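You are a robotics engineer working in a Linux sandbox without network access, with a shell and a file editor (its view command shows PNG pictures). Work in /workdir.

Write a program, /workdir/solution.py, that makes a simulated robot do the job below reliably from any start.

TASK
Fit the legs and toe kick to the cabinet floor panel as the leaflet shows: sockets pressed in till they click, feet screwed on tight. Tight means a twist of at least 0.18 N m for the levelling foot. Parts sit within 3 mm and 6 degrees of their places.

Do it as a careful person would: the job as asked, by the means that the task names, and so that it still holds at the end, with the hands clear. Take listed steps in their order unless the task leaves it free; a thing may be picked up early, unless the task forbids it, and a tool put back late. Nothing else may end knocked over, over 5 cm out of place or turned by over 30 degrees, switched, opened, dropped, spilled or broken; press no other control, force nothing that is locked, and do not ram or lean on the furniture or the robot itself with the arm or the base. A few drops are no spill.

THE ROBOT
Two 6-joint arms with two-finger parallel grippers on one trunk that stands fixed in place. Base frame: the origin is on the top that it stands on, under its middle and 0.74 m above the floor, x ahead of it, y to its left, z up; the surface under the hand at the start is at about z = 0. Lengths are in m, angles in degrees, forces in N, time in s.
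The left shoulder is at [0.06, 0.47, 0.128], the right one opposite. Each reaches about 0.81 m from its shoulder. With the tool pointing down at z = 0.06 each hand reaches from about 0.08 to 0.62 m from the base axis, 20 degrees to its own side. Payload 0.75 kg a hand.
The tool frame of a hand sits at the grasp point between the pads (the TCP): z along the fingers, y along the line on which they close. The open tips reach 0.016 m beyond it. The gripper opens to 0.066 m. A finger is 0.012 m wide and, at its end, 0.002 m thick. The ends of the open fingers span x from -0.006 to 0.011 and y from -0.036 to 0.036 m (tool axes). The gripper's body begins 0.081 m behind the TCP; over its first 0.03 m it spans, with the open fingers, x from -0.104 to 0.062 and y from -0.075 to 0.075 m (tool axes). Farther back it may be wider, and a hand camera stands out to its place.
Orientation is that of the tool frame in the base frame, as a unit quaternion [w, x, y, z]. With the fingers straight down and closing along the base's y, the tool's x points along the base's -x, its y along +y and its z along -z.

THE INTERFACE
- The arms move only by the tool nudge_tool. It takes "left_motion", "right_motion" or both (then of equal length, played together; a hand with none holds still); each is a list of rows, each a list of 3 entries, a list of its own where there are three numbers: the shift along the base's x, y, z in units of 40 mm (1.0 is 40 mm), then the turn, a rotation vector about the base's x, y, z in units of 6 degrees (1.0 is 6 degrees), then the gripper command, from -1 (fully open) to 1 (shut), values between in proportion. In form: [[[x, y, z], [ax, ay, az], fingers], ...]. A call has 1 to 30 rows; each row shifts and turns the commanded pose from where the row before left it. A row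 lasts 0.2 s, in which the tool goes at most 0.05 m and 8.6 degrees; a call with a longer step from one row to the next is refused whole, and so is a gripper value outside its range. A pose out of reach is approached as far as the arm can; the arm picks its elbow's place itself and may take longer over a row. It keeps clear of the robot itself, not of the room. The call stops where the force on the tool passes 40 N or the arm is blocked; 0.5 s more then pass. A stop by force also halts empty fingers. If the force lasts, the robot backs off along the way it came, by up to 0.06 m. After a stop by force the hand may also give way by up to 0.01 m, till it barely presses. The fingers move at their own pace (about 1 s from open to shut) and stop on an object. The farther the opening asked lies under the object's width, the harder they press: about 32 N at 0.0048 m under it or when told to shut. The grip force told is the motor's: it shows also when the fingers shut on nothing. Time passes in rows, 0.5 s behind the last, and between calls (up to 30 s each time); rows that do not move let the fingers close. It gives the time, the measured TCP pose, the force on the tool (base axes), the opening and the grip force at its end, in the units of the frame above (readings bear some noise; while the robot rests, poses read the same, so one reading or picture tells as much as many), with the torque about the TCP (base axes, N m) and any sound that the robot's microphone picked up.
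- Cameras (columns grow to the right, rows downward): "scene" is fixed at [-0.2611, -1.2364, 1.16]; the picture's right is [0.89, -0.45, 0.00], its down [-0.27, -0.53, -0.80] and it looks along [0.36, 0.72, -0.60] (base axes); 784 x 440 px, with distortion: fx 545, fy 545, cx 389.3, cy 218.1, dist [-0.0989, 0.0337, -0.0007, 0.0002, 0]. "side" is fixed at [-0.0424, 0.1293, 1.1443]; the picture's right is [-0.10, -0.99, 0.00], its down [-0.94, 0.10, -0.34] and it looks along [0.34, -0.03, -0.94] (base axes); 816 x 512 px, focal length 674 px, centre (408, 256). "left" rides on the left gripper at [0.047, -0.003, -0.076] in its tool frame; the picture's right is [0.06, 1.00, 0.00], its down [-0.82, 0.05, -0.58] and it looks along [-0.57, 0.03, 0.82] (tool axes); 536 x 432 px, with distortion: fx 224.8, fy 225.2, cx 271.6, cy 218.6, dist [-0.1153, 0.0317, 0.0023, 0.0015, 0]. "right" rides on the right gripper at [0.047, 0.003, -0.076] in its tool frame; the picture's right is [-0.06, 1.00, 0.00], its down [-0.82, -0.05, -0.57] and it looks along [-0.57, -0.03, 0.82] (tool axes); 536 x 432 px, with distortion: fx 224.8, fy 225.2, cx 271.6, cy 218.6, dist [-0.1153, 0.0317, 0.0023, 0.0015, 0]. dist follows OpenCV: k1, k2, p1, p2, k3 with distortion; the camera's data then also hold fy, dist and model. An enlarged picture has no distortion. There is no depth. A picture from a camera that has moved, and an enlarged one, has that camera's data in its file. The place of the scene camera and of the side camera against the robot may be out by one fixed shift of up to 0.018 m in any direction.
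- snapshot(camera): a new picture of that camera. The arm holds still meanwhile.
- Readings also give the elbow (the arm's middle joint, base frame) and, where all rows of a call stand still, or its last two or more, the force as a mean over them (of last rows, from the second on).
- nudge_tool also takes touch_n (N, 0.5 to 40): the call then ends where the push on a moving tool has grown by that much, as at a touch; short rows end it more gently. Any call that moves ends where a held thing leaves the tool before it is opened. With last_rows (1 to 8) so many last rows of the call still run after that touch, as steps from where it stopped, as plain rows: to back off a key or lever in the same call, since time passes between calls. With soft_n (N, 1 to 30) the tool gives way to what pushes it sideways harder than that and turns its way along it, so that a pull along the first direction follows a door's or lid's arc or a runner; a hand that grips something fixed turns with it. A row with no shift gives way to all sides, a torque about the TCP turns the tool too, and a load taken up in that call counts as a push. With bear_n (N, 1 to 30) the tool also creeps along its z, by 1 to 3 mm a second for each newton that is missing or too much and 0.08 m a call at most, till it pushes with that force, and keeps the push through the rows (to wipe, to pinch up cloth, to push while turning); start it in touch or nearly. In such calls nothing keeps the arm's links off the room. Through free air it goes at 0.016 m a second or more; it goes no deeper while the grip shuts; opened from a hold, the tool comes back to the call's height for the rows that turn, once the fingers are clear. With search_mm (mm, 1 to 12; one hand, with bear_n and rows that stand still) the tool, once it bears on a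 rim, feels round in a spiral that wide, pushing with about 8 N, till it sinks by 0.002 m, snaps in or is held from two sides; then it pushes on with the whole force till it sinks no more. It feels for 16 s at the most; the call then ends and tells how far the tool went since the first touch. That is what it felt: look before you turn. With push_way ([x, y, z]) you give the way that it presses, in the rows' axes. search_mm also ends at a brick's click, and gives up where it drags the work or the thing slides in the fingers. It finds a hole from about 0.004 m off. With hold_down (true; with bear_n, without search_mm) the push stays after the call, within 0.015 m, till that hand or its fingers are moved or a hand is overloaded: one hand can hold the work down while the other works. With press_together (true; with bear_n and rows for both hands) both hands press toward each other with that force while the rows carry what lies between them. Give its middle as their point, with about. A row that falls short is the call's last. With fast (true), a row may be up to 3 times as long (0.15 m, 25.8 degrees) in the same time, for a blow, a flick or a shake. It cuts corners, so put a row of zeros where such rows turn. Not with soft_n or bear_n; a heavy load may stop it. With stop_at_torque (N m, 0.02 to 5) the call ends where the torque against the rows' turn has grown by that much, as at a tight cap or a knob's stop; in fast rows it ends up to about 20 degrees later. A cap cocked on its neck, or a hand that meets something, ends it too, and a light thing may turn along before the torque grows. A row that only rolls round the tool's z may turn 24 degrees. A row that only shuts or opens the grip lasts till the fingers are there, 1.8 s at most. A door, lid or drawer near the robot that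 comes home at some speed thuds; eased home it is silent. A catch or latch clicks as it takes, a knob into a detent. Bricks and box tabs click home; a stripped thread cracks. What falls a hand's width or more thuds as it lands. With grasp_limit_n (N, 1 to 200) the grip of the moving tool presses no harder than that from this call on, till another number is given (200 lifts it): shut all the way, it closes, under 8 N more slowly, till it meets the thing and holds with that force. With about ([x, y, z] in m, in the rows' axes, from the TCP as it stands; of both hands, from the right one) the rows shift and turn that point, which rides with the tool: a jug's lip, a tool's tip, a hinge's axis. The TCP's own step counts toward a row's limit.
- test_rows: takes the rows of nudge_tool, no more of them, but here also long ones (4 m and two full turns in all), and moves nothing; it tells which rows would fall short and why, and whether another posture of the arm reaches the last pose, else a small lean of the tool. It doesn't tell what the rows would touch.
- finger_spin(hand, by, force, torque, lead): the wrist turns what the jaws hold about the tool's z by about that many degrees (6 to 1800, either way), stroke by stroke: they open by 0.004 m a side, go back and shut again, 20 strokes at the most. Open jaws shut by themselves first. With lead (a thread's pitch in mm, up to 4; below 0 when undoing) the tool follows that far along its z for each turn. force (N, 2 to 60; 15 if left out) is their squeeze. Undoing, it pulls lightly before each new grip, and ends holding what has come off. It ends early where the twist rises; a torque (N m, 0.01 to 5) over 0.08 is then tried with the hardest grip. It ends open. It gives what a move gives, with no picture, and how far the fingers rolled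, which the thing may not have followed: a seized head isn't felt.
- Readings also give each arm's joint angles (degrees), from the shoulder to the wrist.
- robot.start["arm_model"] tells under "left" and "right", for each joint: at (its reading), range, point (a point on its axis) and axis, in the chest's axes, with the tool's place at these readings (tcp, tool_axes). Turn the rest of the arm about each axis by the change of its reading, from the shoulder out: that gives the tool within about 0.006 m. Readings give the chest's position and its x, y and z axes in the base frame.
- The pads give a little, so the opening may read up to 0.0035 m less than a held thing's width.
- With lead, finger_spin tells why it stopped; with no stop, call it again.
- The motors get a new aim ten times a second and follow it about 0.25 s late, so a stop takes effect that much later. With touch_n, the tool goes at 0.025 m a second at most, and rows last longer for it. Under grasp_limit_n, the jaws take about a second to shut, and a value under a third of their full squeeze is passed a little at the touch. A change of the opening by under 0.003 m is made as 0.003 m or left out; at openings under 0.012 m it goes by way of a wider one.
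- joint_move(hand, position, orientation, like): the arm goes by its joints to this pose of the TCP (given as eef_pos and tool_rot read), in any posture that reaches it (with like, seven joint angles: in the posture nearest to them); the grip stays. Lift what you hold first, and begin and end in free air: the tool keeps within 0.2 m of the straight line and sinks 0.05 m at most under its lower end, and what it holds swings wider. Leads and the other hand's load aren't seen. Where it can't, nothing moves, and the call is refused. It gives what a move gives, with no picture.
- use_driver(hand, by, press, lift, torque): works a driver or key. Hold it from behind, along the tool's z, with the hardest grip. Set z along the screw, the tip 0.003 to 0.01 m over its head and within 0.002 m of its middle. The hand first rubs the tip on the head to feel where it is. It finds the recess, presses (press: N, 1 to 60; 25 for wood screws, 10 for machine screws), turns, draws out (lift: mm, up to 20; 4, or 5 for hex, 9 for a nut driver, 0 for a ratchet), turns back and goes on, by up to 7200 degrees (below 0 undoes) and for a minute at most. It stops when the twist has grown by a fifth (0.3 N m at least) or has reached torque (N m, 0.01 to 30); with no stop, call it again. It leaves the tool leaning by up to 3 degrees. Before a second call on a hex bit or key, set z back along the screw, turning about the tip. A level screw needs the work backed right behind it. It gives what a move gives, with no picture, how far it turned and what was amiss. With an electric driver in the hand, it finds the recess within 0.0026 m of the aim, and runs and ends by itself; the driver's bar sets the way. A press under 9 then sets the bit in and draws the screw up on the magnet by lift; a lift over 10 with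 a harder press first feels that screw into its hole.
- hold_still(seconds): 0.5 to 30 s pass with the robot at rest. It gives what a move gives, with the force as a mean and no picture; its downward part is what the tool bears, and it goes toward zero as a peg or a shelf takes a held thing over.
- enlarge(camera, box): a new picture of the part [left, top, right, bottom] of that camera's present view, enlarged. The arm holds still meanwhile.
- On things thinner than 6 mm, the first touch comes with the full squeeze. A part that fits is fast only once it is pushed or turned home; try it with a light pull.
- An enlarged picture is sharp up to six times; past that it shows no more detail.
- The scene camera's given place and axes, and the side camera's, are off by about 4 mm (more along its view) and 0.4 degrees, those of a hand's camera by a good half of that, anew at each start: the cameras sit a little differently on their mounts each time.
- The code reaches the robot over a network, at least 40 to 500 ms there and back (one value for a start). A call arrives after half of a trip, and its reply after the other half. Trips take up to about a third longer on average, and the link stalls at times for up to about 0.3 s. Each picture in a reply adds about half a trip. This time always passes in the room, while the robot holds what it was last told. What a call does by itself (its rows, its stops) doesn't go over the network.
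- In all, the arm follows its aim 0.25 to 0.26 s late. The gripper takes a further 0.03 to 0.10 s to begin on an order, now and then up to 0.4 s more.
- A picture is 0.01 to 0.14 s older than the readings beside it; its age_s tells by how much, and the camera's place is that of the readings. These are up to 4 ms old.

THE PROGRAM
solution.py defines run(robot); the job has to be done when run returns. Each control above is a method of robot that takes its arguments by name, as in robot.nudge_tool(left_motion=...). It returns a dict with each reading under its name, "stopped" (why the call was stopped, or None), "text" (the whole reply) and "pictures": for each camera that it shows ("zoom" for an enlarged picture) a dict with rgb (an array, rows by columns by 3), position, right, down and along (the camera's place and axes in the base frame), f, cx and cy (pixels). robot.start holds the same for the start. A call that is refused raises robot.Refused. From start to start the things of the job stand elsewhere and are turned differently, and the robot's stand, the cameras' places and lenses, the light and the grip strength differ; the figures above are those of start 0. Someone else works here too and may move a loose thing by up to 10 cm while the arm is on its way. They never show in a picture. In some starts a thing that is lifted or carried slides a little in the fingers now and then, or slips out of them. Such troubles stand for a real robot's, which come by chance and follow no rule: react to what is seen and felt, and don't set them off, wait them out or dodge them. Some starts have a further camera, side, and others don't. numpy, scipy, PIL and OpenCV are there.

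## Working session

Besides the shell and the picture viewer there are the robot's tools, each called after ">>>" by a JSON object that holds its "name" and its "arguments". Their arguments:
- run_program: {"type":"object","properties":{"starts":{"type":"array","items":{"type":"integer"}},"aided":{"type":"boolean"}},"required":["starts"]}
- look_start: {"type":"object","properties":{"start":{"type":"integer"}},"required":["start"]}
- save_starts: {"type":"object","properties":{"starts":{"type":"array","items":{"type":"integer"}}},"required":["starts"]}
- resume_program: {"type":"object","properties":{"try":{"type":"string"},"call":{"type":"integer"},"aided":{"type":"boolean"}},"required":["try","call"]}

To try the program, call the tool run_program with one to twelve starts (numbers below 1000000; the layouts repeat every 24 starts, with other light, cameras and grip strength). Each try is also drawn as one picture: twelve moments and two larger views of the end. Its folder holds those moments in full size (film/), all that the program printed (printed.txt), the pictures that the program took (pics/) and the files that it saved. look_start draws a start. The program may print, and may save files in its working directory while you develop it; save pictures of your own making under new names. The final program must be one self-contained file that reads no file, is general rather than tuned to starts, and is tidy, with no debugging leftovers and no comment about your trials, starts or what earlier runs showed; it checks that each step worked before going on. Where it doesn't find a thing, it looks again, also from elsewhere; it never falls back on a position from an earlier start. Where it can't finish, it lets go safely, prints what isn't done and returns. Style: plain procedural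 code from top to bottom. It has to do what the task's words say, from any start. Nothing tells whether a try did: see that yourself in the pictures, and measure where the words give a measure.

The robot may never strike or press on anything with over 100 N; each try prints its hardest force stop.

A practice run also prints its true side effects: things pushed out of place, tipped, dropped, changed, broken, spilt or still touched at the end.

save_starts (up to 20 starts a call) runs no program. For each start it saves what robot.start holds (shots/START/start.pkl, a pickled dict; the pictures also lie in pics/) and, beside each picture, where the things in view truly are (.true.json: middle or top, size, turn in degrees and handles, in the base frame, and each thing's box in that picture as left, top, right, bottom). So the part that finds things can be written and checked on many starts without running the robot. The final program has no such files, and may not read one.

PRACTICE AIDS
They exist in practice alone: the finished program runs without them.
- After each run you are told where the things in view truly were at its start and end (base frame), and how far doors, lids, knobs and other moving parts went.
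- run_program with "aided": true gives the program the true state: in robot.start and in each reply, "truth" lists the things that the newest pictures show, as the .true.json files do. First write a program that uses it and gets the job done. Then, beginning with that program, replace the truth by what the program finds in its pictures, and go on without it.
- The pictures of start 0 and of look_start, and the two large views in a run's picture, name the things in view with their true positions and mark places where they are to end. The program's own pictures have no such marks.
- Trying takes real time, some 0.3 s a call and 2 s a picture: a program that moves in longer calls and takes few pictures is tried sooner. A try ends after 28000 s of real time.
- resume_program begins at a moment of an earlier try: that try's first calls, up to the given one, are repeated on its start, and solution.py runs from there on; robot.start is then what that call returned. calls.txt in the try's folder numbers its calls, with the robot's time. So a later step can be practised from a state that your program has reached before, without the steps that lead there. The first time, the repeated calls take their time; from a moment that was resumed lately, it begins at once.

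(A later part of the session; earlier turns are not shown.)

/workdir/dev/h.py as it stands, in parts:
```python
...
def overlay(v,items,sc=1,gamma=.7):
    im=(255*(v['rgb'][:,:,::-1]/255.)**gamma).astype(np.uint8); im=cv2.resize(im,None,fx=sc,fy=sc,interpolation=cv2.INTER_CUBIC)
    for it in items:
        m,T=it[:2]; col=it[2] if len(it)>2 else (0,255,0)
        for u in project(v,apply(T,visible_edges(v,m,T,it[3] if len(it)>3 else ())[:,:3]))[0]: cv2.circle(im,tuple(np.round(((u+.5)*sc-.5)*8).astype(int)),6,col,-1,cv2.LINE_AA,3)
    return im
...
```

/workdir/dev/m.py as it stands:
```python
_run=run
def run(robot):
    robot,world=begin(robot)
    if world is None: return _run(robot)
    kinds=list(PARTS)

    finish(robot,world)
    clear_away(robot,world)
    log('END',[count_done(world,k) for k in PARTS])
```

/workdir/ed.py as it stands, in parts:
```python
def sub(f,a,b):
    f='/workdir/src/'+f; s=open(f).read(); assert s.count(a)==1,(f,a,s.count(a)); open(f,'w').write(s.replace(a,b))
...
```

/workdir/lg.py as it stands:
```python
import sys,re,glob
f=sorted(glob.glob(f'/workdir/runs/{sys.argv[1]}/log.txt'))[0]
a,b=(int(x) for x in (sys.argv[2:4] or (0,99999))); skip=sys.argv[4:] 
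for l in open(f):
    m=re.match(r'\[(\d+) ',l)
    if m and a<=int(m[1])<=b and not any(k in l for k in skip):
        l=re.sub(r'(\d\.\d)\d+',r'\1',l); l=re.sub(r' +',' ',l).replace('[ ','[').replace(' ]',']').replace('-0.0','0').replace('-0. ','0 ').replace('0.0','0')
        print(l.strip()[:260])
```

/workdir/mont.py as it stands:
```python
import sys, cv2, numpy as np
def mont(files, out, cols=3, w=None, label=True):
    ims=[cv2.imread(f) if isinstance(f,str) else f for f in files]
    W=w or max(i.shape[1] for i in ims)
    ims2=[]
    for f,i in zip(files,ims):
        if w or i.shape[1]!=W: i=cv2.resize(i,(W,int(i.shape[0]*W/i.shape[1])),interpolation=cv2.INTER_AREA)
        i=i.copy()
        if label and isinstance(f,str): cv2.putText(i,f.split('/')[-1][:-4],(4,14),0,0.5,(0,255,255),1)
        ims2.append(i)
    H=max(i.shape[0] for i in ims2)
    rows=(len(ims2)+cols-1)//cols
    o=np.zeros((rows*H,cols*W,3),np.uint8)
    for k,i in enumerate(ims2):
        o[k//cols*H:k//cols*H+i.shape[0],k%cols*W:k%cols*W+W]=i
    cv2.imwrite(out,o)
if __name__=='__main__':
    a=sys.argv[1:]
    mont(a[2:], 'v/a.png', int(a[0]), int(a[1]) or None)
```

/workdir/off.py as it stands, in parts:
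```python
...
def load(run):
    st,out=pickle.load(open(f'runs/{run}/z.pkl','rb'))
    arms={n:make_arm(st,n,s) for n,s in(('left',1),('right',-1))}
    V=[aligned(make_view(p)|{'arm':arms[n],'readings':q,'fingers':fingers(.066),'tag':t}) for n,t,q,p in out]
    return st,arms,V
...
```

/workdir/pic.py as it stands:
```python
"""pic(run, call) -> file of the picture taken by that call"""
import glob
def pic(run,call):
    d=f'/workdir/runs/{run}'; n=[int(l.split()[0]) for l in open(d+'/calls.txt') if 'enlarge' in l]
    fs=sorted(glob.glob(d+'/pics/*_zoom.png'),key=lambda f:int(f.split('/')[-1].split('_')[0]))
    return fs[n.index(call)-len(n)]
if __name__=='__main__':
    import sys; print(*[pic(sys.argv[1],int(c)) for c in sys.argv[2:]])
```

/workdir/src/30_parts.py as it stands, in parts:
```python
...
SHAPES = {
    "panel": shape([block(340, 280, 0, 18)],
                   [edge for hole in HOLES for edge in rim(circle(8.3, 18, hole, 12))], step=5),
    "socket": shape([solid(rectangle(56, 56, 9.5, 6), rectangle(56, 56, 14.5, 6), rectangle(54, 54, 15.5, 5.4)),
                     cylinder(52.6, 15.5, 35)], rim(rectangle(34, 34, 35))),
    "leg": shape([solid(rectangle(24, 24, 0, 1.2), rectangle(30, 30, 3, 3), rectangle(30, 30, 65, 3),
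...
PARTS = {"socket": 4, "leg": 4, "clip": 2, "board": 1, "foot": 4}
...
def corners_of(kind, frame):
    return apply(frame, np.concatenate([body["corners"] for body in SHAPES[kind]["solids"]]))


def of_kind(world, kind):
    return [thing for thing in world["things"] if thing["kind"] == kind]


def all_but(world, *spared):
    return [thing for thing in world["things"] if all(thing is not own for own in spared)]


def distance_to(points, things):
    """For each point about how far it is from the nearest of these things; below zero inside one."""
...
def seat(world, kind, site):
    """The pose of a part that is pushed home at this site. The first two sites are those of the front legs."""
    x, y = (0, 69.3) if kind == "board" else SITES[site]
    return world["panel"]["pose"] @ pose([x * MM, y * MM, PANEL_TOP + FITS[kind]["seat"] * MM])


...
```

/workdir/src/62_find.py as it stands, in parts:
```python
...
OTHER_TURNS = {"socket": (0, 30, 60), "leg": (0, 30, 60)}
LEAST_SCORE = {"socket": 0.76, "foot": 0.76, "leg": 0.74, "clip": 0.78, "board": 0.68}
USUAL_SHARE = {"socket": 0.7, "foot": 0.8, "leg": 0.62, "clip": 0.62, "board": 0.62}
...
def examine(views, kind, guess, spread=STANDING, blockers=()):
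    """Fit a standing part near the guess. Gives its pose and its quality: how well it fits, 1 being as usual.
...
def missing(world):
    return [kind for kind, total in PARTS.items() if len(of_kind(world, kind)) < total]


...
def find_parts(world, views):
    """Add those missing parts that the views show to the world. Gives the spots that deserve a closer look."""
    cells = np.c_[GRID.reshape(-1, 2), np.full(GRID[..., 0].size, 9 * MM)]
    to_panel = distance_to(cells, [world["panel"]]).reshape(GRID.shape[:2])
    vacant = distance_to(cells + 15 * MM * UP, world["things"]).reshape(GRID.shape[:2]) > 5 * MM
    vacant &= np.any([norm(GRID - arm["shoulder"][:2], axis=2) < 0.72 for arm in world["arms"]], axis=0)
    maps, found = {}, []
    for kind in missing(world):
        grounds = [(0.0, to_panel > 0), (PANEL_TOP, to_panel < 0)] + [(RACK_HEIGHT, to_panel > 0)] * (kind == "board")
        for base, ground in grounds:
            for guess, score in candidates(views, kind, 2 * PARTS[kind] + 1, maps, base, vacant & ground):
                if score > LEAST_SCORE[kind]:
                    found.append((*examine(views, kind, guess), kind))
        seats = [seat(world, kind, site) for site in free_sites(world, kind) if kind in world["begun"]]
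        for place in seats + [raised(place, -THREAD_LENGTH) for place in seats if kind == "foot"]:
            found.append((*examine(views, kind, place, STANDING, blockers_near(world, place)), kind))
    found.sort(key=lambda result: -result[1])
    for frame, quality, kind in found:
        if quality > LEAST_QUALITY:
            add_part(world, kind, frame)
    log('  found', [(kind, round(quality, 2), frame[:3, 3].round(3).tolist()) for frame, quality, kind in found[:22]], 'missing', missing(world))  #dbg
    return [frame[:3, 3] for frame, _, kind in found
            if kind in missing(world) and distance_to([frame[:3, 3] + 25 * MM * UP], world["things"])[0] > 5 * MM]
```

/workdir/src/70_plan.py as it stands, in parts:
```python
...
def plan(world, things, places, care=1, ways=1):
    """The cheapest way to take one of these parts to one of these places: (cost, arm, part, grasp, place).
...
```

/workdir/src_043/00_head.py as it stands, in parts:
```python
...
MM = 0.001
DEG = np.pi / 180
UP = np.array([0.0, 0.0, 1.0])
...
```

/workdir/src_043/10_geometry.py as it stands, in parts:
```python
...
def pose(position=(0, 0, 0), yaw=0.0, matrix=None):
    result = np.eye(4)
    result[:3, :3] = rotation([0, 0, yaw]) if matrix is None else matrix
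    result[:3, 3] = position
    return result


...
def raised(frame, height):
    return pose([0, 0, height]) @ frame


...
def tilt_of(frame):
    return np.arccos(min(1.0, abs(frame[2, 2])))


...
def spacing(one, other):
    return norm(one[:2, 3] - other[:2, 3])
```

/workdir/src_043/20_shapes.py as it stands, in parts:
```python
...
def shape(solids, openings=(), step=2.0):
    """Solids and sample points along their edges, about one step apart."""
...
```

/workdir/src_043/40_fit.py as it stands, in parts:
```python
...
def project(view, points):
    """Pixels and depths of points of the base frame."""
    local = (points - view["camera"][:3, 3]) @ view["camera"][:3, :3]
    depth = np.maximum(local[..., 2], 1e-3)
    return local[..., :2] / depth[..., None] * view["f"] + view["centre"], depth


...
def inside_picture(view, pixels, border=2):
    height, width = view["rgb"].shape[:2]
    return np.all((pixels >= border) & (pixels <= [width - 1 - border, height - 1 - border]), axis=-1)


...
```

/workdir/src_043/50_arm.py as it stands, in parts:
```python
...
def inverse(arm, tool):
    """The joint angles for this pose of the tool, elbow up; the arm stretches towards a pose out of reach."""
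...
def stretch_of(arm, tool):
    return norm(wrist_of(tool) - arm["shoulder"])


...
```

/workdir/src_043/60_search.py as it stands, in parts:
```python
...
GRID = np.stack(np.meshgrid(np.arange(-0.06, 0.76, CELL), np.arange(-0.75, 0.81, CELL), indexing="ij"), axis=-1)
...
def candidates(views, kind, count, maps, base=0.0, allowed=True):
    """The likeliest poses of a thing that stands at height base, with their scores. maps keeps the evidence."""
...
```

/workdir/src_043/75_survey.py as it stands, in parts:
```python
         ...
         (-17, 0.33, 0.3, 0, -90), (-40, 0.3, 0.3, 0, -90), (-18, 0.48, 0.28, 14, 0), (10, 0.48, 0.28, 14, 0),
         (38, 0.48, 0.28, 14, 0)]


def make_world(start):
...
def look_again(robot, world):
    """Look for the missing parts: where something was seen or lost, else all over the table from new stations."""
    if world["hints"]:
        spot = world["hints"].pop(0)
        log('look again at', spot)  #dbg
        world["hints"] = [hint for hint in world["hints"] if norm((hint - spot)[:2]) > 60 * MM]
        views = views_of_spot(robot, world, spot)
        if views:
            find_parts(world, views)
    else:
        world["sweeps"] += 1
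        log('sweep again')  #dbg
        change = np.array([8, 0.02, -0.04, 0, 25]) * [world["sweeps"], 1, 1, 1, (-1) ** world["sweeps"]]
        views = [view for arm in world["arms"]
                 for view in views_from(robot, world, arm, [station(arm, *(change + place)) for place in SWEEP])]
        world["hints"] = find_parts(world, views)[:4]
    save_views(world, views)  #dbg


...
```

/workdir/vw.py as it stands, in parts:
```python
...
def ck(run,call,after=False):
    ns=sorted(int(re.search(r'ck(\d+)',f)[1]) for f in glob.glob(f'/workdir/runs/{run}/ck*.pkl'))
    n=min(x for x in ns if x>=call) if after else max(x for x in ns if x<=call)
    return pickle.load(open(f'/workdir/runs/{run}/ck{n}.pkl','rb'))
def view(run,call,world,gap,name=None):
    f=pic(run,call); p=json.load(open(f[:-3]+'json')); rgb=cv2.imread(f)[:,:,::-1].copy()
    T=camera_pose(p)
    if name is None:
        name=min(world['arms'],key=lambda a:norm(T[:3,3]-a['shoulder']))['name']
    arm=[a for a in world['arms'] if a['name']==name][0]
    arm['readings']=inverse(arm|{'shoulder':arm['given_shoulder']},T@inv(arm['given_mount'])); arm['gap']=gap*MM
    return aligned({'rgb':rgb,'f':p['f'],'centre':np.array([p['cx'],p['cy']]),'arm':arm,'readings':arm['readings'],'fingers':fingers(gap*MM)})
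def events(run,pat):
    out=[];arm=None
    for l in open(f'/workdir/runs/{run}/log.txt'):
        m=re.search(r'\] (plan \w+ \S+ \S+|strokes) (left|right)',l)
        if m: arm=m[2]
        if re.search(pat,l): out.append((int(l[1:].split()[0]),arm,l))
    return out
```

```bash
cd /workdir && grep -E "missing|lost|sweep again|look again" runs/046_start181/log.txt | sed -E "s/np.float64//g" | awk '{n=length($0); print (n>190? substr($0,1,120) " ... " substr($0,n-30): $0)}' | head -40; echo; python lg.py 046_start184 216 240 turn checkpoint settle | cut -c1-170 | grep -v " in [fnh]" | head; echo;  python lg.py 046_start177 250 300 turn checkpoint | cut -c1-170 | grep -v " in [fnh]" | head -40
```

```text
[65 155]   found [('board', (1.18), [0.381, 0.475, 0.011]), ('socket', (1.16), [0.373, 0.362, -0.0]), ('clip', (1.16), [ ... 0.241, 0.001])] missing ['leg']
[65 155] look again at [0.59 0.8  0.  ]
[72 185]   found [('leg', (0.08), [0.561, 0.799, 0.0]), ('leg', (0.05), [0.595, 0.799, 0.0])] missing ['leg']
[72 185] look again at [ 0.75 -0.67  0.  ]
[80 208]   found [('leg', (0.2), [0.574, -0.742, -0.0]), ('leg', (0.03), [0.719, -0.742, -0.0])] missing ['leg']
[80 208] sweep again
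[118 291]   found [('leg', (0.22), [0.539, 0.8, 0.0]), ('leg', (0.1), [0.269, 0.803, 0.0]), ('leg', (0.04), [0.751, -0.664, 0.0])] missing ['leg']
[118 291] look again at [0.54 0.8  0.  ]
[126 317]   found [('leg', (0.13), [0.457, 0.598, 0.0]), ('leg', (0.07), [0.545, 0.797, -0.0]), ('leg', (0.06), [0.581, 0.797, -0.0]), ('leg', (0.06), [0.62, 0.798, -0.0])] missing ['leg']
[126 317] look again at [0.27 0.8  0.  ]
[133 339]   found [] missing ['leg']
[133 339] look again at [ 0.75 -0.66  0.  ]
[141 361]   found [('leg', (0.21), [0.576, -0.744, 0.0]), ('leg', (0.03), [0.72, -0.743, -0.0])] missing ['leg']
[193 450] lost socket [ 0.37  0.36 -0.  ]
[193 450] look again at [ 0.37  0.36 -0.  ]
[200 468]   found [('socket', (1.1), [0.307, 0.371, -0.001]), ('socket', (0.38), [0.26, 0.169, 0.018]), ('socket', (0.34 ... -0.119, 0.01])] missing ['leg']
[200 468] sweep again
[237 549]   found [('leg', (0.29), [0.539, 0.805, 0.0]), ('leg', (0.16), [0.669, -0.737, -0.0]), ('leg', (0.08), [0.27, 0.797, 0.0]), ('leg', (0.03), [0.75, -0.662, 0.0])] missing ['leg']
[237 549] look again at [0.54 0.8  0.  ]
[245 575]   found [('leg', (0.07), [0.555, 0.802, -0.0]), ('leg', (0.06), [0.696, 0.8, 0.0]), ('leg', (0.06), [0.632, 0.797, -0.0]), ('leg', (0.06), [0.597, 0.799, 0.0])] missing ['leg']
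[245 575] look again at [ 0.67 -0.74 -0.  ]
[253 598]   found [('leg', (0.12), [0.575, -0.743, -0.0]), ('leg', (0.08), [0.613, -0.741, -0.0]), ('leg', (0.04), [0.688, -0.744, 0.0])] missing ['leg']
[253 598] look again at [0.27 0.8  0.  ]
[261 622]   found [] missing ['leg']
[261 622] look again at [ 0.75 -0.66  0.  ]
[269 644]   found [('leg', (0.23), [0.578, -0.744, 0.0]), ('leg', (0.02), [0.719, -0.741, -0.0])] missing ['leg']
[343 781] sweep again
[381 864]   found [('leg', (1.08), [0.154, -0.365, 0.001]), ('leg', (0.36), [0.263, 0.132, 0.025]), ('leg', (0.31), [0.2 ... 376, 0.132, 0.023])] missing []
[457 998] lost leg [ 0.15 -0.36  0.  ]
[457 998] look again at [ 0.15 -0.36  0.  ]
[464 1021]   found [('leg', (0.94), [0.154, -0.365, 0.0]), ('leg', (0.34), [0.28, -0.073, 0.018]), ('leg', (0.28), [-0.05, -0.479, -0.0]), ('leg', (0.11), [0.375, 0.13, 0.024])] missing []

[218 406] inserted leg True True 0.2 misses 0 force 10
[221 409] left leg 0.4 [-0.4 -0.8 -1.7 0.1 0.1 0.4] 0.4
[221 409] lost leg [0.3 0 0]
[221 409] look again at [0.3 0 0.]
[229 432] found [('leg', np.float64(1.0), [0.3, 0, 0]), ('leg', np.float64(0.4), [0.5, -0.1, 0]), ('leg', np.float64(0.3), [0.5, 0, 0]), ('leg', np.float64(0), [0.2, 0.2,
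[231 438] seen leg 0.7 [0.7 -1.0 -0.9 0 0.1 0.1] 0.7
[237 447] gap 28.9 [-0.3 0.1 1.9 0.2 -0.5 0]
[238 447] panel False 1.0 0.7 [-0.7 -0.6 -0.9 0 0 0]

[251 422] left leg 0.7 [0 0.5 0.1 -0.1 0.1 -0.1] 0.7
[252 422] panel True 1.0 0.8 [0.5 0.2 0.2 0 0 0.1]
[252 422] seated leg 2 True [-0.5 -0.2 0 0 0 -0.1] None
[252 422] plan leg 8.6 3.2 right 0 0 [0.2 -0.4 -0.] [0.1 0 0.]
[254 429] seen leg 0.7 [0 0.1 0.3 0 -0.1 0.1] 0.7
[255 431] settle [0.1 -0.4 -8.9] [-0.1 0 -0.2] [0.3 0.5 0.3 0 0 0.2]
[256 432] settle [0.3 -0.4 -8.6] [-0.1 -0.1 -0.3] [0.3 0.5 0.3 0 0 0.2]
[256 432] lost leg [0.2 -0.4 0.]
[256 432] look again at [0.2 -0.4 0.]
[263 452] found [('leg', np.float64(0.9), [0.2, -0.4, 0]), ('leg', np.float64(0.2), [0.3, 0, 0]), ('leg', np.float64(0.1), [0, -0.4, 0])] missing []
[263 452] plan leg 8.6 6.4 right 8 0 [0.2 -0.4 0.] [0.1 0 0.]
[265 463] seen leg 0.7 [-0.3 0.3 0.1 0 -0.1 -0.3] 0.7
[266 464] settle [0 0.2 -11.7] [0 -0.1 0] [-0.2 0.5 0.3 0 0 0.2]
[267 465] settle [0 0.3 -11.5] [0 0 0] [-0.2 0.5 0.3 0 0 0.2]
[267 465] lost leg [0.2 -0.4 0.]
[267 465] look again at [0.2 -0.4 0.]
[274 486] found [('leg', np.float64(1.1), [0.2, -0.4, 0]), ('leg', np.float64(0.2), [0.1, -0.5, 0]), ('leg', np.float64(0.2), [0, -0.4, 0]), ('leg', np.float64(0.2), [0.1
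[274 486] plan leg 8.6 6.9 right 8 0 [0.2 -0.4 0.] [0.1 0 0.]
[277 502] seen leg 0.7 [-0.1 -0.5 0.5 -0.1 -0.1 0.1] 0.7
[278 504] settle [-0.7 0.3 -8.4] [0.1 0 0] [0. 0.5 0.3 0 0 0.2]
[279 504] settle [-0.7 0.3 -7.8] [0.1 -0.1 0] [0 0.5 0.3 0 0 0.2]
[279 504] lost leg [0.2 -0.4 0.]
[279 504] look again at [0.2 -0.4 0.]
[287 526] found [('leg', np.float64(1.0), [0.2, -0.4, 0]), ('leg', np.float64(0.3), [0.2, -0.1, 0]), ('leg', np.float64(0.2), [0.1, -0.5, 0]), ('leg', np.float64(0.1), [0
[287 526] plan leg 8.6 8.2 right 0 5 [0.2 -0.4 -0.] [0.2 0 0]
[289 541] seen leg 0.7 [0.7 0.4 0.6 0 -0.1 0.4] 0.7
[290 542] settle [0.1 1.2 0.6] [0.1 -0.1 0.4] [0.3 0.5 0.3 0 0 -0.2]
[291 543] settle [-0.2 0.7 1.1] [0 0 -0.3] [0.2 0.4 0.3 0 0 0]
[292 544] gap 24.0 [0 -0.2 -1.2 0.1 0.1 0.5]
[295 553] load leg 0.7 [0. -0.5 -0.1 0 -0.2 0] 0.7
[296 554] settle [0.4 -0.5 -0.4] [0.2 -0.1 0.2] [-0.3 0.1 0.3 0 0 -0.2]
[297 556] down [-0.1 0 -0.3 0 0 0]
[300 558] left leg 0.7 [-0.3 0.5 0.3 0.1 -0.2 -0.1] 0.7
[300 558] plan leg 0 0 left 0 0 [0.2 0. 0] [0.3 0 0]
```

```bash
cd /workdir && cat src/60_search.py; python lg.py 046_start181 450 470 turn checkpoint | cut -c1-170 | grep -v " in [fnh]" | head -12
```

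```text
# ---------------------------------------------------------------- searching the table

CELL = 3 * MM
GRID = np.stack(np.meshgrid(np.arange(-0.06, 0.76, CELL), np.arange(-0.75, 0.81, CELL), indexing="ij"), axis=-1)
WHITE, PLAIN, GREY, DARK, ORANGE, EDGE = range(6)


def dotted(outline, count):
    """So many points on each side of an outline."""
    shares = (np.arange(count) + 0.5) / count
    return np.concatenate([outline + share * (np.roll(outline, -1, axis=0) - outline) for share in shares])


def lined_up(start, end, count):
    return np.linspace(start, end, count) * MM


# For each kind: the range of turns to try, and probes as (points at one height, look, whether it is to show there).
ROUND_PROBES = [(circle(width, 32, sides=12), DARK, width < 52) for width in (30, 46, 62, 84)]
PROBES = {
    "panel": (180 * DEG, [(dotted(rectangle(310, 250, 18), 5), WHITE, True),
                          (dotted(rectangle(370, 310, 18), 5), WHITE, False)]),
    "leaflet": (15 * DEG, [(dotted(rectangle(80, 405, 10, centre=(52, 0)), 7), PLAIN, True),
                           (dotted(rectangle(104, 435, 10, centre=(50, 0)), 7), PLAIN, False)]),
    "socket": (0, ROUND_PROBES),
    "foot": (0, ROUND_PROBES),
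    "leg": (0, [(circle(14, z, sides=4), GREY, True) for z in (10, 50, 80)]
            + [(circle(width, z, sides=8), GREY, False) for width, z in ((50, 32), (38, 80))]),
    "clip": (360 * DEG, [(dotted(rectangle(35, 35, 10), 2), ORANGE, True), (rectangle(12, 12, 10), ORANGE, False),
                         (lined_up((0, 26, 10), (0, 40, 10), 3), ORANGE, True)]),
    "board": (180 * DEG, [(lined_up((-165, y, 92), (165, y, 92), 16), EDGE, y != 0) for y in (-8, 0, 0, 8)]
              + [(lined_up((-x, 0, 92), (x, 0, 92), 2), EDGE, x == 170) for x in (160, 170)]),
}


def looks_of(view):
    """Masks of the pixels that are white, colourless, grey, dark, orange, on an edge and clear of the fingers.

    Colours are judged against the wood of the table.
    """
    tone = np.log(cv2.GaussianBlur(view["rgb"].astype(np.float32), (0, 0), 0.7) + 6)
    warmth, redness, light = tone[..., 0] - tone[..., 2], tone[..., 0] - tone[..., 1], tone[..., 1]
    height, width = light.shape
    pixels = np.stack(np.meshgrid(np.arange(1.5, width, 4), np.arange(1.5, height, 4)), axis=-1)
    free = ~hidden(on_plane(view, pixels.reshape(-1, 2), 0), view["camera"][:3, 3], *view["blockers"][0])
    free = cv2.resize(free.reshape(pixels.shape[:2]).astype(np.float32), (width, height)) > 0.9
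    lit = free & (light >= np.percentile(light[free], 25))
    wood = lit & (warmth > np.percentile(warmth[lit], 90) - 0.2)
    plain = warmth < np.median(warmth[wood]) - 0.22
    white = plain & (tone[..., 2] > np.median(tone[..., 2][wood]) + 0.15)
    grey = plain & (light < np.median(light[wood]))
    dark = (light < np.median(light[wood]) - 0.6) & (warmth < np.median(warmth[wood]))
    orange = (redness > np.median(redness[wood]) + 0.28) & ~plain
    slope = sum(np.sum(slope ** 2, axis=2) for slope in slopes_of(view))
    edge = slope / (slope + (2 * FAINT_EDGE) ** 2)
    return (np.dstack([white, plain, grey, dark, orange, edge, free]) * free[..., None] * 255).astype(np.uint8)


def evidence(views, z):
    """For each cell of the grid at height z, the share of the views that show each look. Steep views count most."""
    points = np.dstack([GRID, np.full(GRID.shape[:2], z)])
    total = np.zeros((*GRID.shape[:2], 7), np.float32)
    for view in views:
        if "looks" not in view:
            view["looks"] = looks_of(view)
        rays = points - view["camera"][:3, 3]
        weight = (rays[..., 2] ** 2 / np.sum(rays ** 2, axis=2)) ** 2
        pixels = project(view, points)[0].astype(np.float32)
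        total += cv2.remap(view["looks"], pixels, None, cv2.INTER_LINEAR) * weight[..., None]
    return total[..., :6] / (total[..., 6:] + 5)


def candidates(views, kind, count, maps, base=0.0, allowed=True):
    """The likeliest poses of a thing that stands at height base, with their scores. maps keeps the evidence."""
    turns, probes = PROBES[kind]
    reach = max(norm(points[:, :2], axis=1).max() for points, _, _ in probes)
    border, layers = int(reach / CELL) + 1, []
    for points, look_, wanted in probes:
        z = round(base + points[0, 2], 3)
        if z not in maps:
            maps[z] = evidence(views, z)
        layer = np.pad(maps[z][..., look_], border)
        layers.append((layer if wanted else 1 - layer) / len(points) / len(probes))
    rows, columns = GRID.shape[:2]
    best, best_yaw = np.zeros((2, rows, columns))
    for yaw in np.linspace(-turns / 2, turns / 2, int(turns * reach / CELL) + 1):
        score = np.zeros((rows, columns), np.float32)
        for (points, _, _), layer in zip(probes, layers):
            for i, j in np.round(apply(pose(yaw=yaw), points)[:, :2] / CELL).astype(int) + border:
                score += layer[i:i + rows, j:j + columns]
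        best_yaw[score > best] = yaw
        best = np.maximum(best, score * allowed)
    found = []
    for _ in range(count):
        cell = np.unravel_index(best.argmax(), best.shape)
        found.append((pose([*GRID[cell], base], best_yaw[cell]), best[cell]))
        best[norm(GRID - GRID[cell], axis=2) < 35 * MM] = 0
    return found
[451 979] left leg 0.7 [0 -0.3 -0.1 -0.1 -0.7 0.1] 0.7
[452 979] panel True 0.9 0.6 [0 -0.2 0 0 0 0]
[452 979] seated leg 1 True [-0.5 -0.2 0.1 0 -0.1 0] None
[452 979] plan leg inf 7.2 right 8 0 [0.1 -0.3 0.] [0.1 0 0.]
[455 995] seen leg 0.7 [-0.7 0.6 0.4 0 0.1 0.1] 0.7
[456 997] settle [-0.3 0.1 -11.5] [0 0.3 0.1] [-0.3 0.5 0.3 0 0 -0.2]
[457 998] settle [-0.1 0.2 -11.3] [0 0.3 0.1] [-0.3 0.5 0.3 0 0 -0.2]
[457 998] lost leg [0.1 -0.3 0.]
[457 998] look again at [0.1 -0.3 0.]
[464 1021] found [('leg', np.float64(0.9), [0.1, -0.3, 0]), ('leg', np.float64(0.3), [0.2, 0, 0]), ('leg', np.float64(0.2), [0, -0.4, 0]), ('leg', np.float64(0.1), [0.3, 
[464 1021] plan leg inf 7.9 right 8 0 [0.1 -0.3 0.] [0.1 0 0.]
[466 1034] seen leg 0.6 [-0.3 0.5 1.0 0 0.2 -0.1] 0.6
```

```bash
cd /workdir && cat > d18.py <<'EOF'
from vw import *
from mont import mont
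np.set_printoptions(suppress=True,linewidth=250,precision=2)
T=pose([.154,-.365,0],-85*DEG); ims=[]
for n in (118,237,381):
    w,vs=pickle.load(open(f'runs/046_start181/views{n}.pkl','rb'))
    for v in vs: v['arm']=[a for a in w['arms'] if a['name']==v['name']][0]
    near=norm(GRID-T[:2,3],axis=2)<.02
    print(n,[(c[0][:3,3],round(c[1],2)) for c in candidates(vs,'leg',2,{},0,near)],examine(vs,'leg',T)[1])
    if n==118:
        for v in vs:
            if inside_picture(v,project(v,corners_of('leg',T))[0]).mean()>.3: ims.append(overlay(v,[(SHAPES['leg'],T)],1,.7))
print(len(ims)); mont(ims[:6],'v/a.png',3,500)
EOF
python d18.py
```

```text
118 [(array([ 0.14, -0.37,  0.  ]), np.float64(0.69)), (array([-0.06, -0.75,  0.  ]), np.float64(0.0))] 0.983111660147331
237 [(array([ 0.14, -0.36,  0.  ]), np.float64(0.69)), (array([-0.06, -0.75,  0.  ]), np.float64(0.0))] 0.9790805390223347
381 [(array([ 0.15, -0.36,  0.  ]), np.float64(0.78)), (array([-0.06, -0.75,  0.  ]), np.float64(0.0))] 1.0897721066563446
6
```

View /workdir/v/a.png

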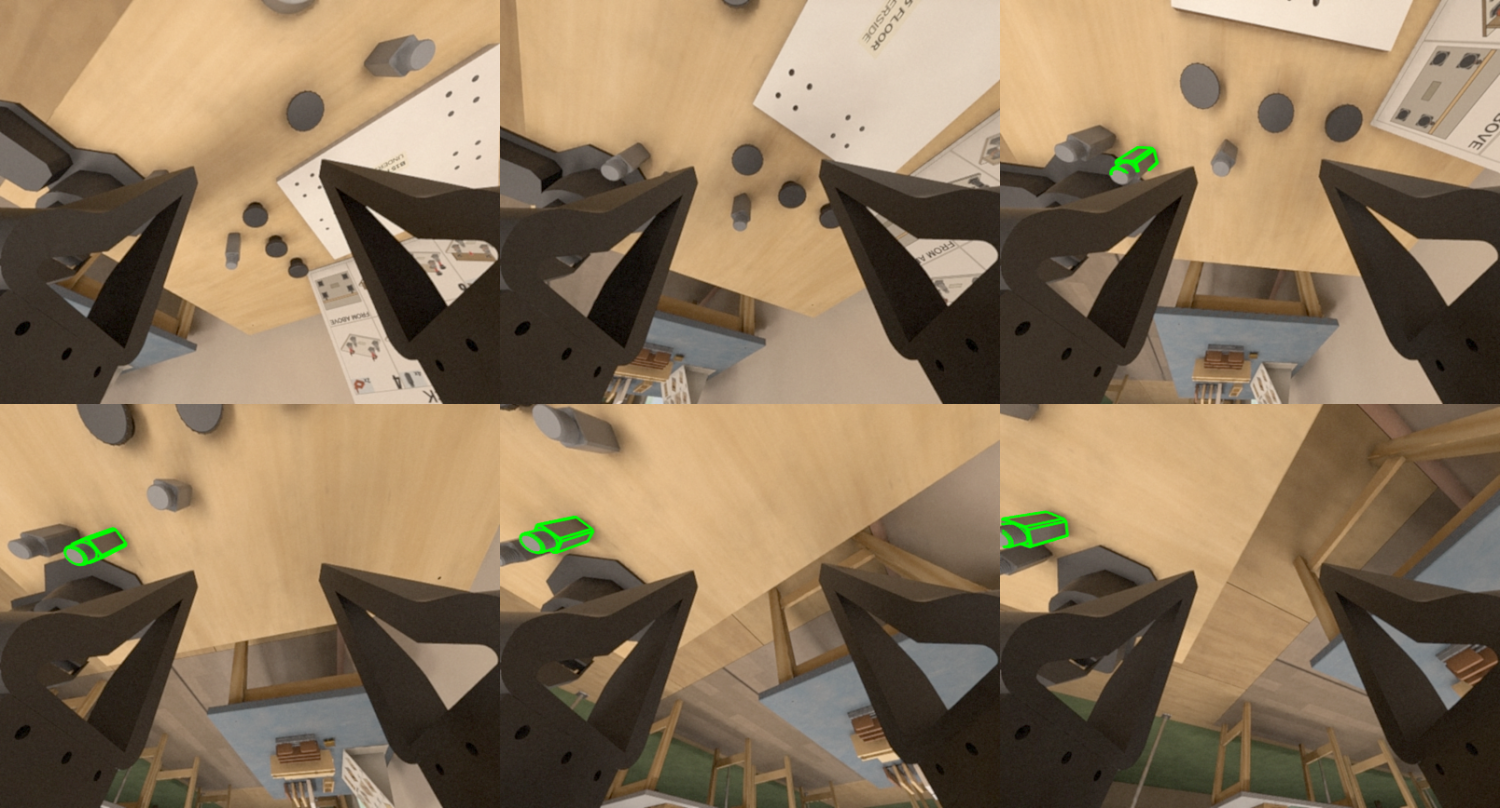

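```bash
cd /workdir && cat > e.py <<'EOF'
from ed import *
sub('62_find.py','''                if score > LEAST_SCORE[kind]:
                    found.append((*examine(views, kind, guess), kind))
''','''                doubt = max(0.0, FAIR_SCORE[kind] - score)
                if doubt < 0.1:
                    frame, quality = examine(views, kind, guess)
                    found.append((frame, quality - 3 * doubt, kind))
''')
sub('62_find.py','LEAST_SCORE = ','FAIR_SCORE = ')
sub('75_survey.py','''        change = np.array([8, 0.02, -0.04, 0, 25]) * [world["sweeps"], 1, 1, 1, (-1) ** world["sweeps"]]
''','''        change = np.array(OTHER_SWEEPS[world["sweeps"] - 1])
''')
sub('75_survey.py','''         (38, 0.48, 0.28, 14, 0)]
''','''         (38, 0.48, 0.28, 14, 0)]
OTHER_SWEEPS = [(8, -0.06, -0.02, 0, -25), (16, 0.02, -0.04, 0, 25), (-6, -0.04, 0.02, 0, 0)]
''')
EOF
python e.py; python build.py dev/h.py dev/m.py; cat > d19.py <<'EOF'
from vw import *
import types,copy,time
from multiprocessing import Pool
np.set_printoptions(suppress=True,linewidth=250,precision=3)
src=''.join(open(f).read() for f in sorted(glob.glob('src_043/*.py')))
O=types.ModuleType('O'); exec(src,O.__dict__); O.log=S.log
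def one(d):
    run=d[5:]
    c=events(run,'sightings')[0][0]; w=ck(run,c,True)
    calls=[int(l.split()[0]) for l in open(d+'/calls.txt') if 'enlarge' in l]
    vs=[view(run,k,w,66) for k in calls if k<=c]
    res=[]
    for M in (O,S):
        w2=copy.deepcopy(w); w2['things']=[t for t in w2['things'] if t['kind'] not in PARTS]; w2['begun']=set()
        t=time.time(); h=M.find_parts(w2,vs); res.append((w2,h,time.time()-t))
    (a,ha,ta),(b,hb,tb)=res
    new=[(t['kind'],t['pose'][:3,3]) for t in b['things'] if not any(u['kind']==t['kind'] and spacing(u['pose'],t['pose'])<.003 for u in a['things'])]
    gone=[(t['kind'],t['pose'][:3,3]) for t in a['things'] if not any(u['kind']==t['kind'] and spacing(u['pose'],t['pose'])<.003 for u in b['things'])]
    return f'{run} {ta:.0f}s {tb:.0f}s missing {missing(a)} {missing(b)} new {new} gone {gone} hints {[x[:2] for x in hb[:6]]}'
if __name__=='__main__':
    ds=[d for p in ('046','041') for d in sorted(glob.glob(f'runs/{p}_*'))]
    with Pool(2) as p: print('\n'.join(p.map(one,ds)))
    for n in (118,237):
        w,vs=pickle.load(open(f'runs/046_start181/views{n}.pkl','rb'))
        for v in vs: v['arm']=[a for a in w['arms'] if a['name']==v['name']][0]
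        print(n,[x[:2] for x in find_parts(w,vs)[:6]],missing(w))
EOF
time timeout 575 python d19.py | sed 's/array//g'
```

```text
046_start168 9s 8s missing [] [] new [] gone [] hints []
046_start170 9s 8s missing [] [] new [] gone [] hints []
046_start171 7s 7s missing [] [] new [] gone [] hints []
046_start172 8s 8s missing ['leg'] ['leg'] new [] gone [] hints [([ 0.523, -0.271]), ([-0.052,  0.451]), ([0.75 , 0.661])]
046_start173 7s 8s missing [] [] new [] gone [] hints []
046_start176 7s 7s missing [] [] new [] gone [] hints []
046_start177 7s 7s missing [] [] new [] gone [] hints []
046_start178 7s 7s missing [] [] new [] gone [] hints []
046_start181 7s 7s missing ['leg'] ['leg'] new [] gone [] hints [([0.594, 0.798]), ([ 0.75 , -0.668]), ([ 0.68 , -0.744])]
046_start183 6s 7s missing [] [] new [] gone [] hints []
046_start184 7s 7s missing [] [] new [] gone [] hints []
046_start191 7s 7s missing [] [] new [] gone [] hints []
041_start120 7s 8s missing [] [] new [] gone [] hints []
041_start122 7s 7s missing [] [] new [] gone [] hints []
041_start123 7s 7s missing [] [] new [] gone [] hints []
041_start124 7s 7s missing [] [] new [] gone [] hints []
041_start125 7s 7s missing [] [] new [] gone [] hints []
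041_start128 7s 7s missing [] [] new [] gone [] hints []
041_start129 7s 7s missing [] [] new [] gone [] hints []
041_start130 9s 8s missing [] [] new [] gone [] hints []
041_start133 7s 7s missing ['leg'] ['leg'] new [] gone [] hints [([-0.051, -0.51 ]), ([-0.049,  0.507]), ([-0.056,  0.446]), ([-0.051, -0.43 ]), ([ 0.708, -0.74 ])]
041_start135 8s 8s missing [] [] new [] gone [] hints []
041_start136 8s 8s missing [] [] new [] gone [] hints []
041_start142 7s 8s missing ['leg'] ['leg'] new [] gone [] hints [([ 0.698, -0.745])]
118 [([0.539, 0.8  ]), ([-0.054,  0.428]), ([ 0.661, -0.746]), ([0.269, 0.803]), ([ 0.698, -0.742]), ([0.312, 0.803])] ['leg']
237 [([0.539, 0.805]), ([-0.046,  0.428]), ([ 0.669, -0.737]), ([ 0.703, -0.739]), ([0.27 , 0.797]), ([ 0.75 , -0.662])] ['leg']
real	3m9.744s
user	6m5.996s
sys	0m2.534s
```

```bash
cd /workdir && cat > d20.py <<'EOF'
from vw import *
import copy
np.set_printoptions(suppress=True,linewidth=250,precision=3)
def show(w,vs,T):
    cells = np.c_[GRID.reshape(-1, 2), np.full(GRID[..., 0].size, 9 * MM)]
    to_panel = distance_to(cells, [w["panel"]]).reshape(GRID.shape[:2])
    vacant = distance_to(cells + 15 * MM * UP, [t for t in w["things"] if t['kind'] not in PARTS]).reshape(GRID.shape[:2]) > 5 * MM
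    vacant &= np.any([norm(GRID - arm["shoulder"][:2], axis=2) < 0.72 for arm in w["arms"]], axis=0)
    cs=candidates(vs,'leg',24,{},0,vacant&(to_panel>0))
    print('  '+' '.join(f"{'*' if norm(c[:2,3]-T)<.03 else ''}({c[0,3]:.2f},{c[1,3]:.2f}){s:.2f}" for c,s in cs))
    for c,s in cs:
        if norm(c[:2,3]-T)<.03: f,q=examine(vs,'leg',c); print('   ',c[:2,3],'->',f[:2,3],round(q,2),'true',T,round(examine(vs,'leg',pose([*T,0]))[1],2))
w,vs=pickle.load(open(f'runs/046_start181/views118.pkl','rb'))
for v in vs: v['arm']=[a for a in w['arms'] if a['name']==v['name']][0]
show(w,vs,np.array([.154,-.365]))
for run in ('046_start181','046_start172','041_start133','041_start142'):
    d='runs/'+run
    c=events(run,'sightings')[0][0]; w=ck(run,c,True)
    calls=[int(l.split()[0]) for l in open(d+'/calls.txt') if 'enlarge' in l]
    vs=[view(run,k,w,66) for k in calls if k<=c]
    w2=copy.deepcopy(w); w2['things']=[t for t in w2['things'] if t['kind'] not in PARTS]; w2['begun']=set(); find_parts(w2,vs)
    m=[t['pose'][:2,3] for t in of_kind(w,'leg') if all(spacing(t['pose'],u['pose'])>.02 for u in of_kind(w2,'leg'))]
    print(run,m); show(w,vs,m[0] if m else np.array([.154,-.365]))
EOF
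python d20.py
```

```text
  (0.15,0.05)0.85 (0.29,-0.33)0.83 (0.14,-0.06)0.79 (0.26,-0.24)0.78 (0.38,0.34)0.77 (0.27,0.80)0.76 (0.75,-0.66)0.75 (0.08,-0.34)0.75 (0.49,-0.27)0.75 (0.38,-0.25)0.75 (0.54,0.80)0.75 (0.49,0.56)0.74 (0.66,-0.74)0.74 (-0.05,0.42)0.74 (0.69,0.80)0.73 (0.66,0.80)0.73 (0.70,-0.74)0.72 (0.31,0.80)0.72 (0.60,0.26)0.72 (-0.05,0.46)0.70 (-0.05,-0.46)0.69 *(0.14,-0.37)0.69 (0.06,0.28)0.69 (0.37,0.38)0.69
    [ 0.141 -0.369] -> [ 0.145 -0.366] 0.35 true [ 0.154 -0.365] 0.99
046_start181 []
  (0.29,-0.33)0.86 (0.15,0.05)0.85 (0.25,-0.25)0.77 (0.06,0.28)0.77 (0.59,0.80)0.76 (0.75,-0.67)0.76 (0.09,-0.34)0.76 (0.48,0.57)0.75 (0.68,-0.74)0.75 (0.15,-0.06)0.75 (0.38,0.35)0.75 (0.72,-0.74)0.74 (0.68,0.80)0.74 (0.47,-0.26)0.72 (0.37,-0.27)0.72 (-0.04,0.44)0.71 (-0.05,0.48)0.70 (0.63,0.80)0.70 *(0.15,-0.36)0.70 (0.65,-0.74)0.69 (-0.05,-0.44)0.68 (0.48,0.61)0.68 (-0.05,-0.51)0.67 (-0.04,-0.05)0.67
    [ 0.153 -0.363] -> [ 0.153 -0.366] 0.96 true [ 0.154 -0.365] 0.96
046_start172 [array([ 0.526, -0.268])]
  (0.28,-0.24)0.88 (0.40,-0.27)0.86 (0.23,-0.31)0.86 *(0.52,-0.27)0.80 (0.26,-0.47)0.79 (0.05,0.23)0.78 (0.75,0.66)0.76 (-0.05,0.45)0.76 (0.32,-0.36)0.76 (0.57,0.80)0.76 (0.38,-0.47)0.76 (-0.05,-0.43)0.75 (-0.05,0.51)0.75 (0.67,0.80)0.74 (0.61,0.80)0.73 (0.31,0.17)0.72 (0.46,-0.36)0.72 (0.47,0.17)0.72 (-0.04,-0.51)0.72 (0.74,0.70)0.69 (0.31,0.80)0.69 (0.62,0.21)0.68 (0.58,0.66)0.66 (0.51,0.80)0.66
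    [ 0.516 -0.273] -> [ 0.523 -0.271] 0.47 true [ 0.526 -0.268] 0.93
041_start133 [array([ 0.089, -0.34 ])]
  (0.30,-0.34)0.89 (0.15,0.05)0.85 (-0.04,0.50)0.78 (0.16,-0.36)0.78 (0.25,-0.25)0.78 (0.71,-0.74)0.77 (-0.05,0.45)0.77 (-0.05,-0.43)0.77 (-0.05,-0.51)0.77 (0.06,0.28)0.76 (0.35,0.36)0.76 (0.58,0.80)0.76 *(0.09,-0.34)0.76 (0.75,-0.67)0.76 (0.15,-0.06)0.76 (0.69,0.80)0.75 (0.36,-0.25)0.74 (0.47,-0.26)0.73 (0.61,0.80)0.73 (0.47,0.60)0.73 (-0.05,-0.47)0.72 (0.67,-0.74)0.70 (0.39,0.36)0.69 (-0.04,-0.55)0.69
    [ 0.087 -0.336] -> [ 0.089 -0.34 ] 1.07 true [ 0.089 -0.34 ] 1.07
041_start142 []
  (0.28,-0.28)0.88 (0.39,-0.18)0.84 (0.04,-0.14)0.81 (0.52,-0.14)0.80 (0.35,-0.47)0.78 (0.29,0.58)0.77 (0.43,-0.34)0.76 (0.70,-0.74)0.76 (0.30,0.37)0.76 (0.75,-0.66)0.75 (-0.05,0.50)0.74 *(0.17,-0.37)0.74 (-0.05,-0.04)0.73 (0.75,-0.69)0.73 (-0.05,-0.48)0.73 (0.25,0.29)0.72 (-0.05,0.46)0.72 (0.07,-0.65)0.72 (0.63,0.80)0.71 (0.30,-0.21)0.70 (-0.05,-0.45)0.70 (0.74,-0.73)0.69 (0.66,0.80)0.66 (0.59,0.80)0.66
    [ 0.174 -0.369] -> [ 0.18 -0.37] 0.37 true [ 0.154 -0.365] 0.23
```

```bash
cd /workdir && cat > e.py <<'EOF'
from ed import *
sub('62_find.py','''                    frame, quality = examine(views, kind, guess)
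                    found.append''','''                    frame, quality = examine(views, kind, guess)
                    if 0.25 < quality < 0.7:
                        frame, quality = examine(views, kind, frame)
                    found.append''')
sub('62_find.py','2 * PARTS[kind] + 1, maps','6 * PARTS[kind], maps')
EOF
python e.py; python build.py dev/h.py dev/m.py; time timeout 575 python d19.py | sed 's/array//g'
```

```text
046_start168 8s 11s missing [] [] new [] gone [] hints []
046_start170 7s 11s missing [] [] new [] gone [] hints []
046_start171 8s 13s missing [] [] new [] gone [] hints []
046_start172 7s 11s missing ['leg'] [] new [('leg', ([ 0.526, -0.268,  0.001]))] gone [] hints []
046_start173 6s 12s missing [] [] new [] gone [] hints []
046_start176 7s 12s missing [] [] new [] gone [] hints []
046_start177 8s 12s missing [] [] new [] gone [] hints []
046_start178 7s 11s missing [] [] new [] gone [] hints []
046_start181 7s 12s missing ['leg'] [] new [('leg', ([ 0.153, -0.366,  0.001]))] gone [] hints []
046_start183 7s 12s missing [] [] new [] gone [] hints []
046_start184 7s 11s missing [] [] new [] gone [] hints []
046_start191 7s 12s missing [] [] new [] gone [] hints []
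041_start120 7s 13s missing [] [] new [('socket', ([0.316, 0.443, 0.   ]))] gone [('socket', ([0.316, 0.449, 0.001]))] hints []
041_start122 8s 14s missing [] [] new [] gone [] hints []
041_start123 8s 14s missing [] [] new [] gone [] hints []
041_start124 8s 13s missing [] [] new [] gone [] hints []
041_start125 9s 13s missing [] [] new [] gone [] hints []
041_start128 7s 12s missing [] [] new [] gone [] hints []
041_start129 8s 13s missing [] [] new [] gone [] hints []
041_start130 8s 13s missing [] [] new [] gone [] hints []
041_start133 8s 14s missing ['leg'] [] new [('leg', ([ 0.089, -0.34 ,  0.002]))] gone [] hints []
041_start135 8s 14s missing [] [] new [] gone [] hints []
041_start136 9s 14s missing [] [] new [] gone [] hints []
041_start142 8s 13s missing ['leg'] [] new [('leg', ([ 0.183, -0.373,  0.   ]))] gone [] hints []
118 [] []
237 [] []
real	4m16.730s
user	8m16.890s
sys	0m2.475s
```

```bash
cd /workdir && cat > d21.py <<'EOF'
from vw import *
import copy
from multiprocessing import Pool
np.set_printoptions(suppress=True,linewidth=250,precision=2)
def one(d):
    run=d[5:]
    c=events(run,'sightings')[0][0]; w=ck(run,c,True)
    calls=[int(l.split()[0]) for l in open(d+'/calls.txt') if 'enlarge' in l]
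    vs=[view(run,k,w,66) for k in calls if k<=c]
    w['begun']=set(); got=[]
    om,oa=S.missing,S.add_part
    if om(w): S.find_parts(w,vs)
    S.missing=lambda w: list(PARTS); S.LEAST_QUALITY=.4
    def add(world,kind,frame):
        others=all_but(world,world['panel'])
        apart = distance_to(corners_of(kind, frame), others).min() > -3 * MM and all(spacing(frame, o["pose"]) > 25 * MM for o in others)
        if apart: got.append((kind,frame))
    S.add_part=add; L=[]; S.log=lambda *a: L.append(a)
    S.find_parts(w,vs); S.missing,S.add_part=om,oa; S.LEAST_QUALITY=.53
    q={(k,tuple(p)):x for k,x,p in L[-1][1]}
    return run+' '+' '.join(f"{k}{f[:3,3]}{q.get((k,tuple(f[:3,3].round(3).tolist())),0):.2f}" for k,f in got)
if __name__=='__main__':
    ds=[d for p in ('046','041') for d in sorted(glob.glob(f'runs/{p}_*'))]
    with Pool(2) as p: print('\n'.join(p.map(one,ds)))
EOF
time timeout 575 python d21.py
```

```text
046_start168 board[ 0.   -0.07  0.01]0.79 board[ 0.19  0.75 -0.  ]0.43 leg[-0.06  0.49 -0.  ]0.42 leg[0.59 0.81 0.  ]0.42
046_start170 leg[-0.05  0.46 -0.  ]0.48 board[-0.04 -0.18  0.  ]0.46 leg[ 0.6   0.79 -0.  ]0.43
046_start171 
046_start172 
046_start173 leg[-0.05  0.48 -0.  ]0.42
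046_start176 board[-0.03  0.18 -0.  ]0.48 leg[ 0.12 -0.67 -0.  ]0.44
046_start177 leg[-0.04  0.05 -0.  ]0.44 leg[-0.06 -0.56  0.  ]0.43
046_start178 board[ 0.37 -0.66  0.  ]0.48 board[ 0.38 -0.65  0.01]0.48 leg[-0.05 -0.51 -0.  ]0.45
046_start181 board[ 0.36 -0.66  0.  ]0.50
046_start183 board[ 0.37 -0.66  0.  ]0.47 leg[-0.05  0.5  -0.  ]0.45
046_start184 
046_start191 board[ 0.37 -0.65  0.  ]0.51 leg[-0.06 -0.49 -0.  ]0.45
041_start120 board[0.2  0.74 0.01]0.44
041_start122 leg[-0.05  0.5   0.  ]0.53 leg[-0.06  0.45 -0.  ]0.43
041_start123 leg[-0.05  0.51 -0.  ]0.47
041_start124 leg[-0.05  0.49 -0.  ]0.44
041_start125 
041_start128 
041_start129 
041_start130 board[ 0.37 -0.66  0.  ]0.47
041_start133 board[ 0.36 -0.66 -0.  ]0.51 leg[-0.05 -0.51 -0.  ]0.44 leg[-0.05  0.51 -0.  ]0.43
041_start135 
041_start136 board[0.21 0.58 0.01]0.70 leg[-0.06 -0.51  0.  ]0.42
041_start142 leg[-0.05  0.5  -0.  ]0.54 board[-0.04  0.17  0.  ]0.42
real	3m10.703s
user	6m6.895s
sys	0m5.948s
```

```bash
cd /workdir && cat > d22.py <<'EOF'
from vw import *
np.set_printoptions(suppress=True,linewidth=250,precision=1)
for n in (428,455,479):
    w=ck('046_start171',n); b=of_kind(w,'board'); pl=[seat(w,'board',0)]
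    c,arm,t,g,p=plan(w,b,pl)
    print(n,round(c,1),arm['name'],round(tilt_of(g['tool'])/DEG),[round(stretch_of(arm,raised(p@g['tool'],h*MM))/MM,1) for h in (0,21.5,31.5)],inverse(arm,raised(p@g['tool'],21.5*MM))/DEG, 'start',inverse(arm,t['pose']@g['tool'])/DEG)
EOF
python d22.py; for r in 038 041 046; do grep -c "failed to fit" runs/${r}_*/log.txt | grep -v ":0"; done
```

```text
428 2.8 right 0 [np.float64(584.6), np.float64(591.2), np.float64(594.5)] [ 52.7  47.4  36.5   0.   96.2 -38.3] start [ 76.9  28.3  78.5   0.   73.2 -13.9]
455 3.7 right 0 [np.float64(584.8), np.float64(591.4), np.float64(594.7)] [ 52.6  47.4  36.3   0.1  96.4 141.8] start [ 77.6  33.   70.   -0.   77.  166.9]
479 9.1 right 0 [np.float64(584.9), np.float64(591.5), np.float64(594.9)] [ 52.6  47.4  36.2   0.   96.4 -38.2] start [  58.2   29.6   72.6    0.    77.8 -122.4]
runs/046_start171/log.txt:2
runs/046_start176/log.txt:1
```

```bash
cd /workdir && cat > e.py <<'EOF'
from ed import *
sub('62_find.py','''    maps, found = {}, []
''','''    vacant &= GRID[..., 0] > corners_of("pole", pose())[:, 0].min() / 3
    maps, found = {}, []
''')
sub('62_find.py','''    vacant &= np.any([norm(GRID - arm["shoulder"][:2], axis=2) < 0.72 for arm in world["arms"]], axis=0)
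    vacant &= GRID[..., 0] > corners_of("pole", pose())[:, 0].min() / 3
''','''    near = np.any([norm(GRID - arm["shoulder"][:2], axis=2) < 0.72 for arm in world["arms"]], axis=0)
    vacant &= near & (GRID[..., 0] > -20 * MM)
''')
EOF
python e.py; python build.py final; python lint.py; python build.py dev/h.py dev/m.py; sed -n '/^def find_parts/,/^$/p' src/62_find.py
```

```text
unused top ['run']
['log(']
def find_parts(world, views):
    """Add those missing parts that the views show to the world. Gives the spots that deserve a closer look."""
    cells = np.c_[GRID.reshape(-1, 2), np.full(GRID[..., 0].size, 9 * MM)]
    to_panel = distance_to(cells, [world["panel"]]).reshape(GRID.shape[:2])
    vacant = distance_to(cells + 15 * MM * UP, world["things"]).reshape(GRID.shape[:2]) > 5 * MM
    near = np.any([norm(GRID - arm["shoulder"][:2], axis=2) < 0.72 for arm in world["arms"]], axis=0)
    vacant &= near & (GRID[..., 0] > -20 * MM)
    maps, found = {}, []
    for kind in missing(world):
        grounds = [(0.0, to_panel > 0), (PANEL_TOP, to_panel < 0)] + [(RACK_HEIGHT, to_panel > 0)] * (kind == "board")
        for base, ground in grounds:
            for guess, score in candidates(views, kind, 6 * PARTS[kind], maps, base, vacant & ground):
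                doubt = max(0.0, FAIR_SCORE[kind] - score)
                if doubt < 0.1:
                    frame, quality = examine(views, kind, guess)
                    if 0.25 < quality < 0.7:
                        frame, quality = examine(views, kind, frame)
                    found.append((frame, quality - 3 * doubt, kind))
        seats = [seat(world, kind, site) for site in free_sites(world, kind) if kind in world["begun"]]
        for place in seats + [raised(place, -THREAD_LENGTH) for place in seats if kind == "foot"]:
            found.append((*examine(views, kind, place, STANDING, blockers_near(world, place)), kind))
    found.sort(key=lambda result: -result[1])
    for frame, quality, kind in found:
        if quality > LEAST_QUALITY:
            add_part(world, kind, frame)
    log('  found', [(kind, round(quality, 2), frame[:3, 3].round(3).tolist()) for frame, quality, kind in found[:22]], 'missing', missing(world))  #dbg
    return [frame[:3, 3] for frame, _, kind in found
            if kind in missing(world) and distance_to([frame[:3, 3] + 25 * MM * UP], world["things"])[0] > 5 * MM]
```

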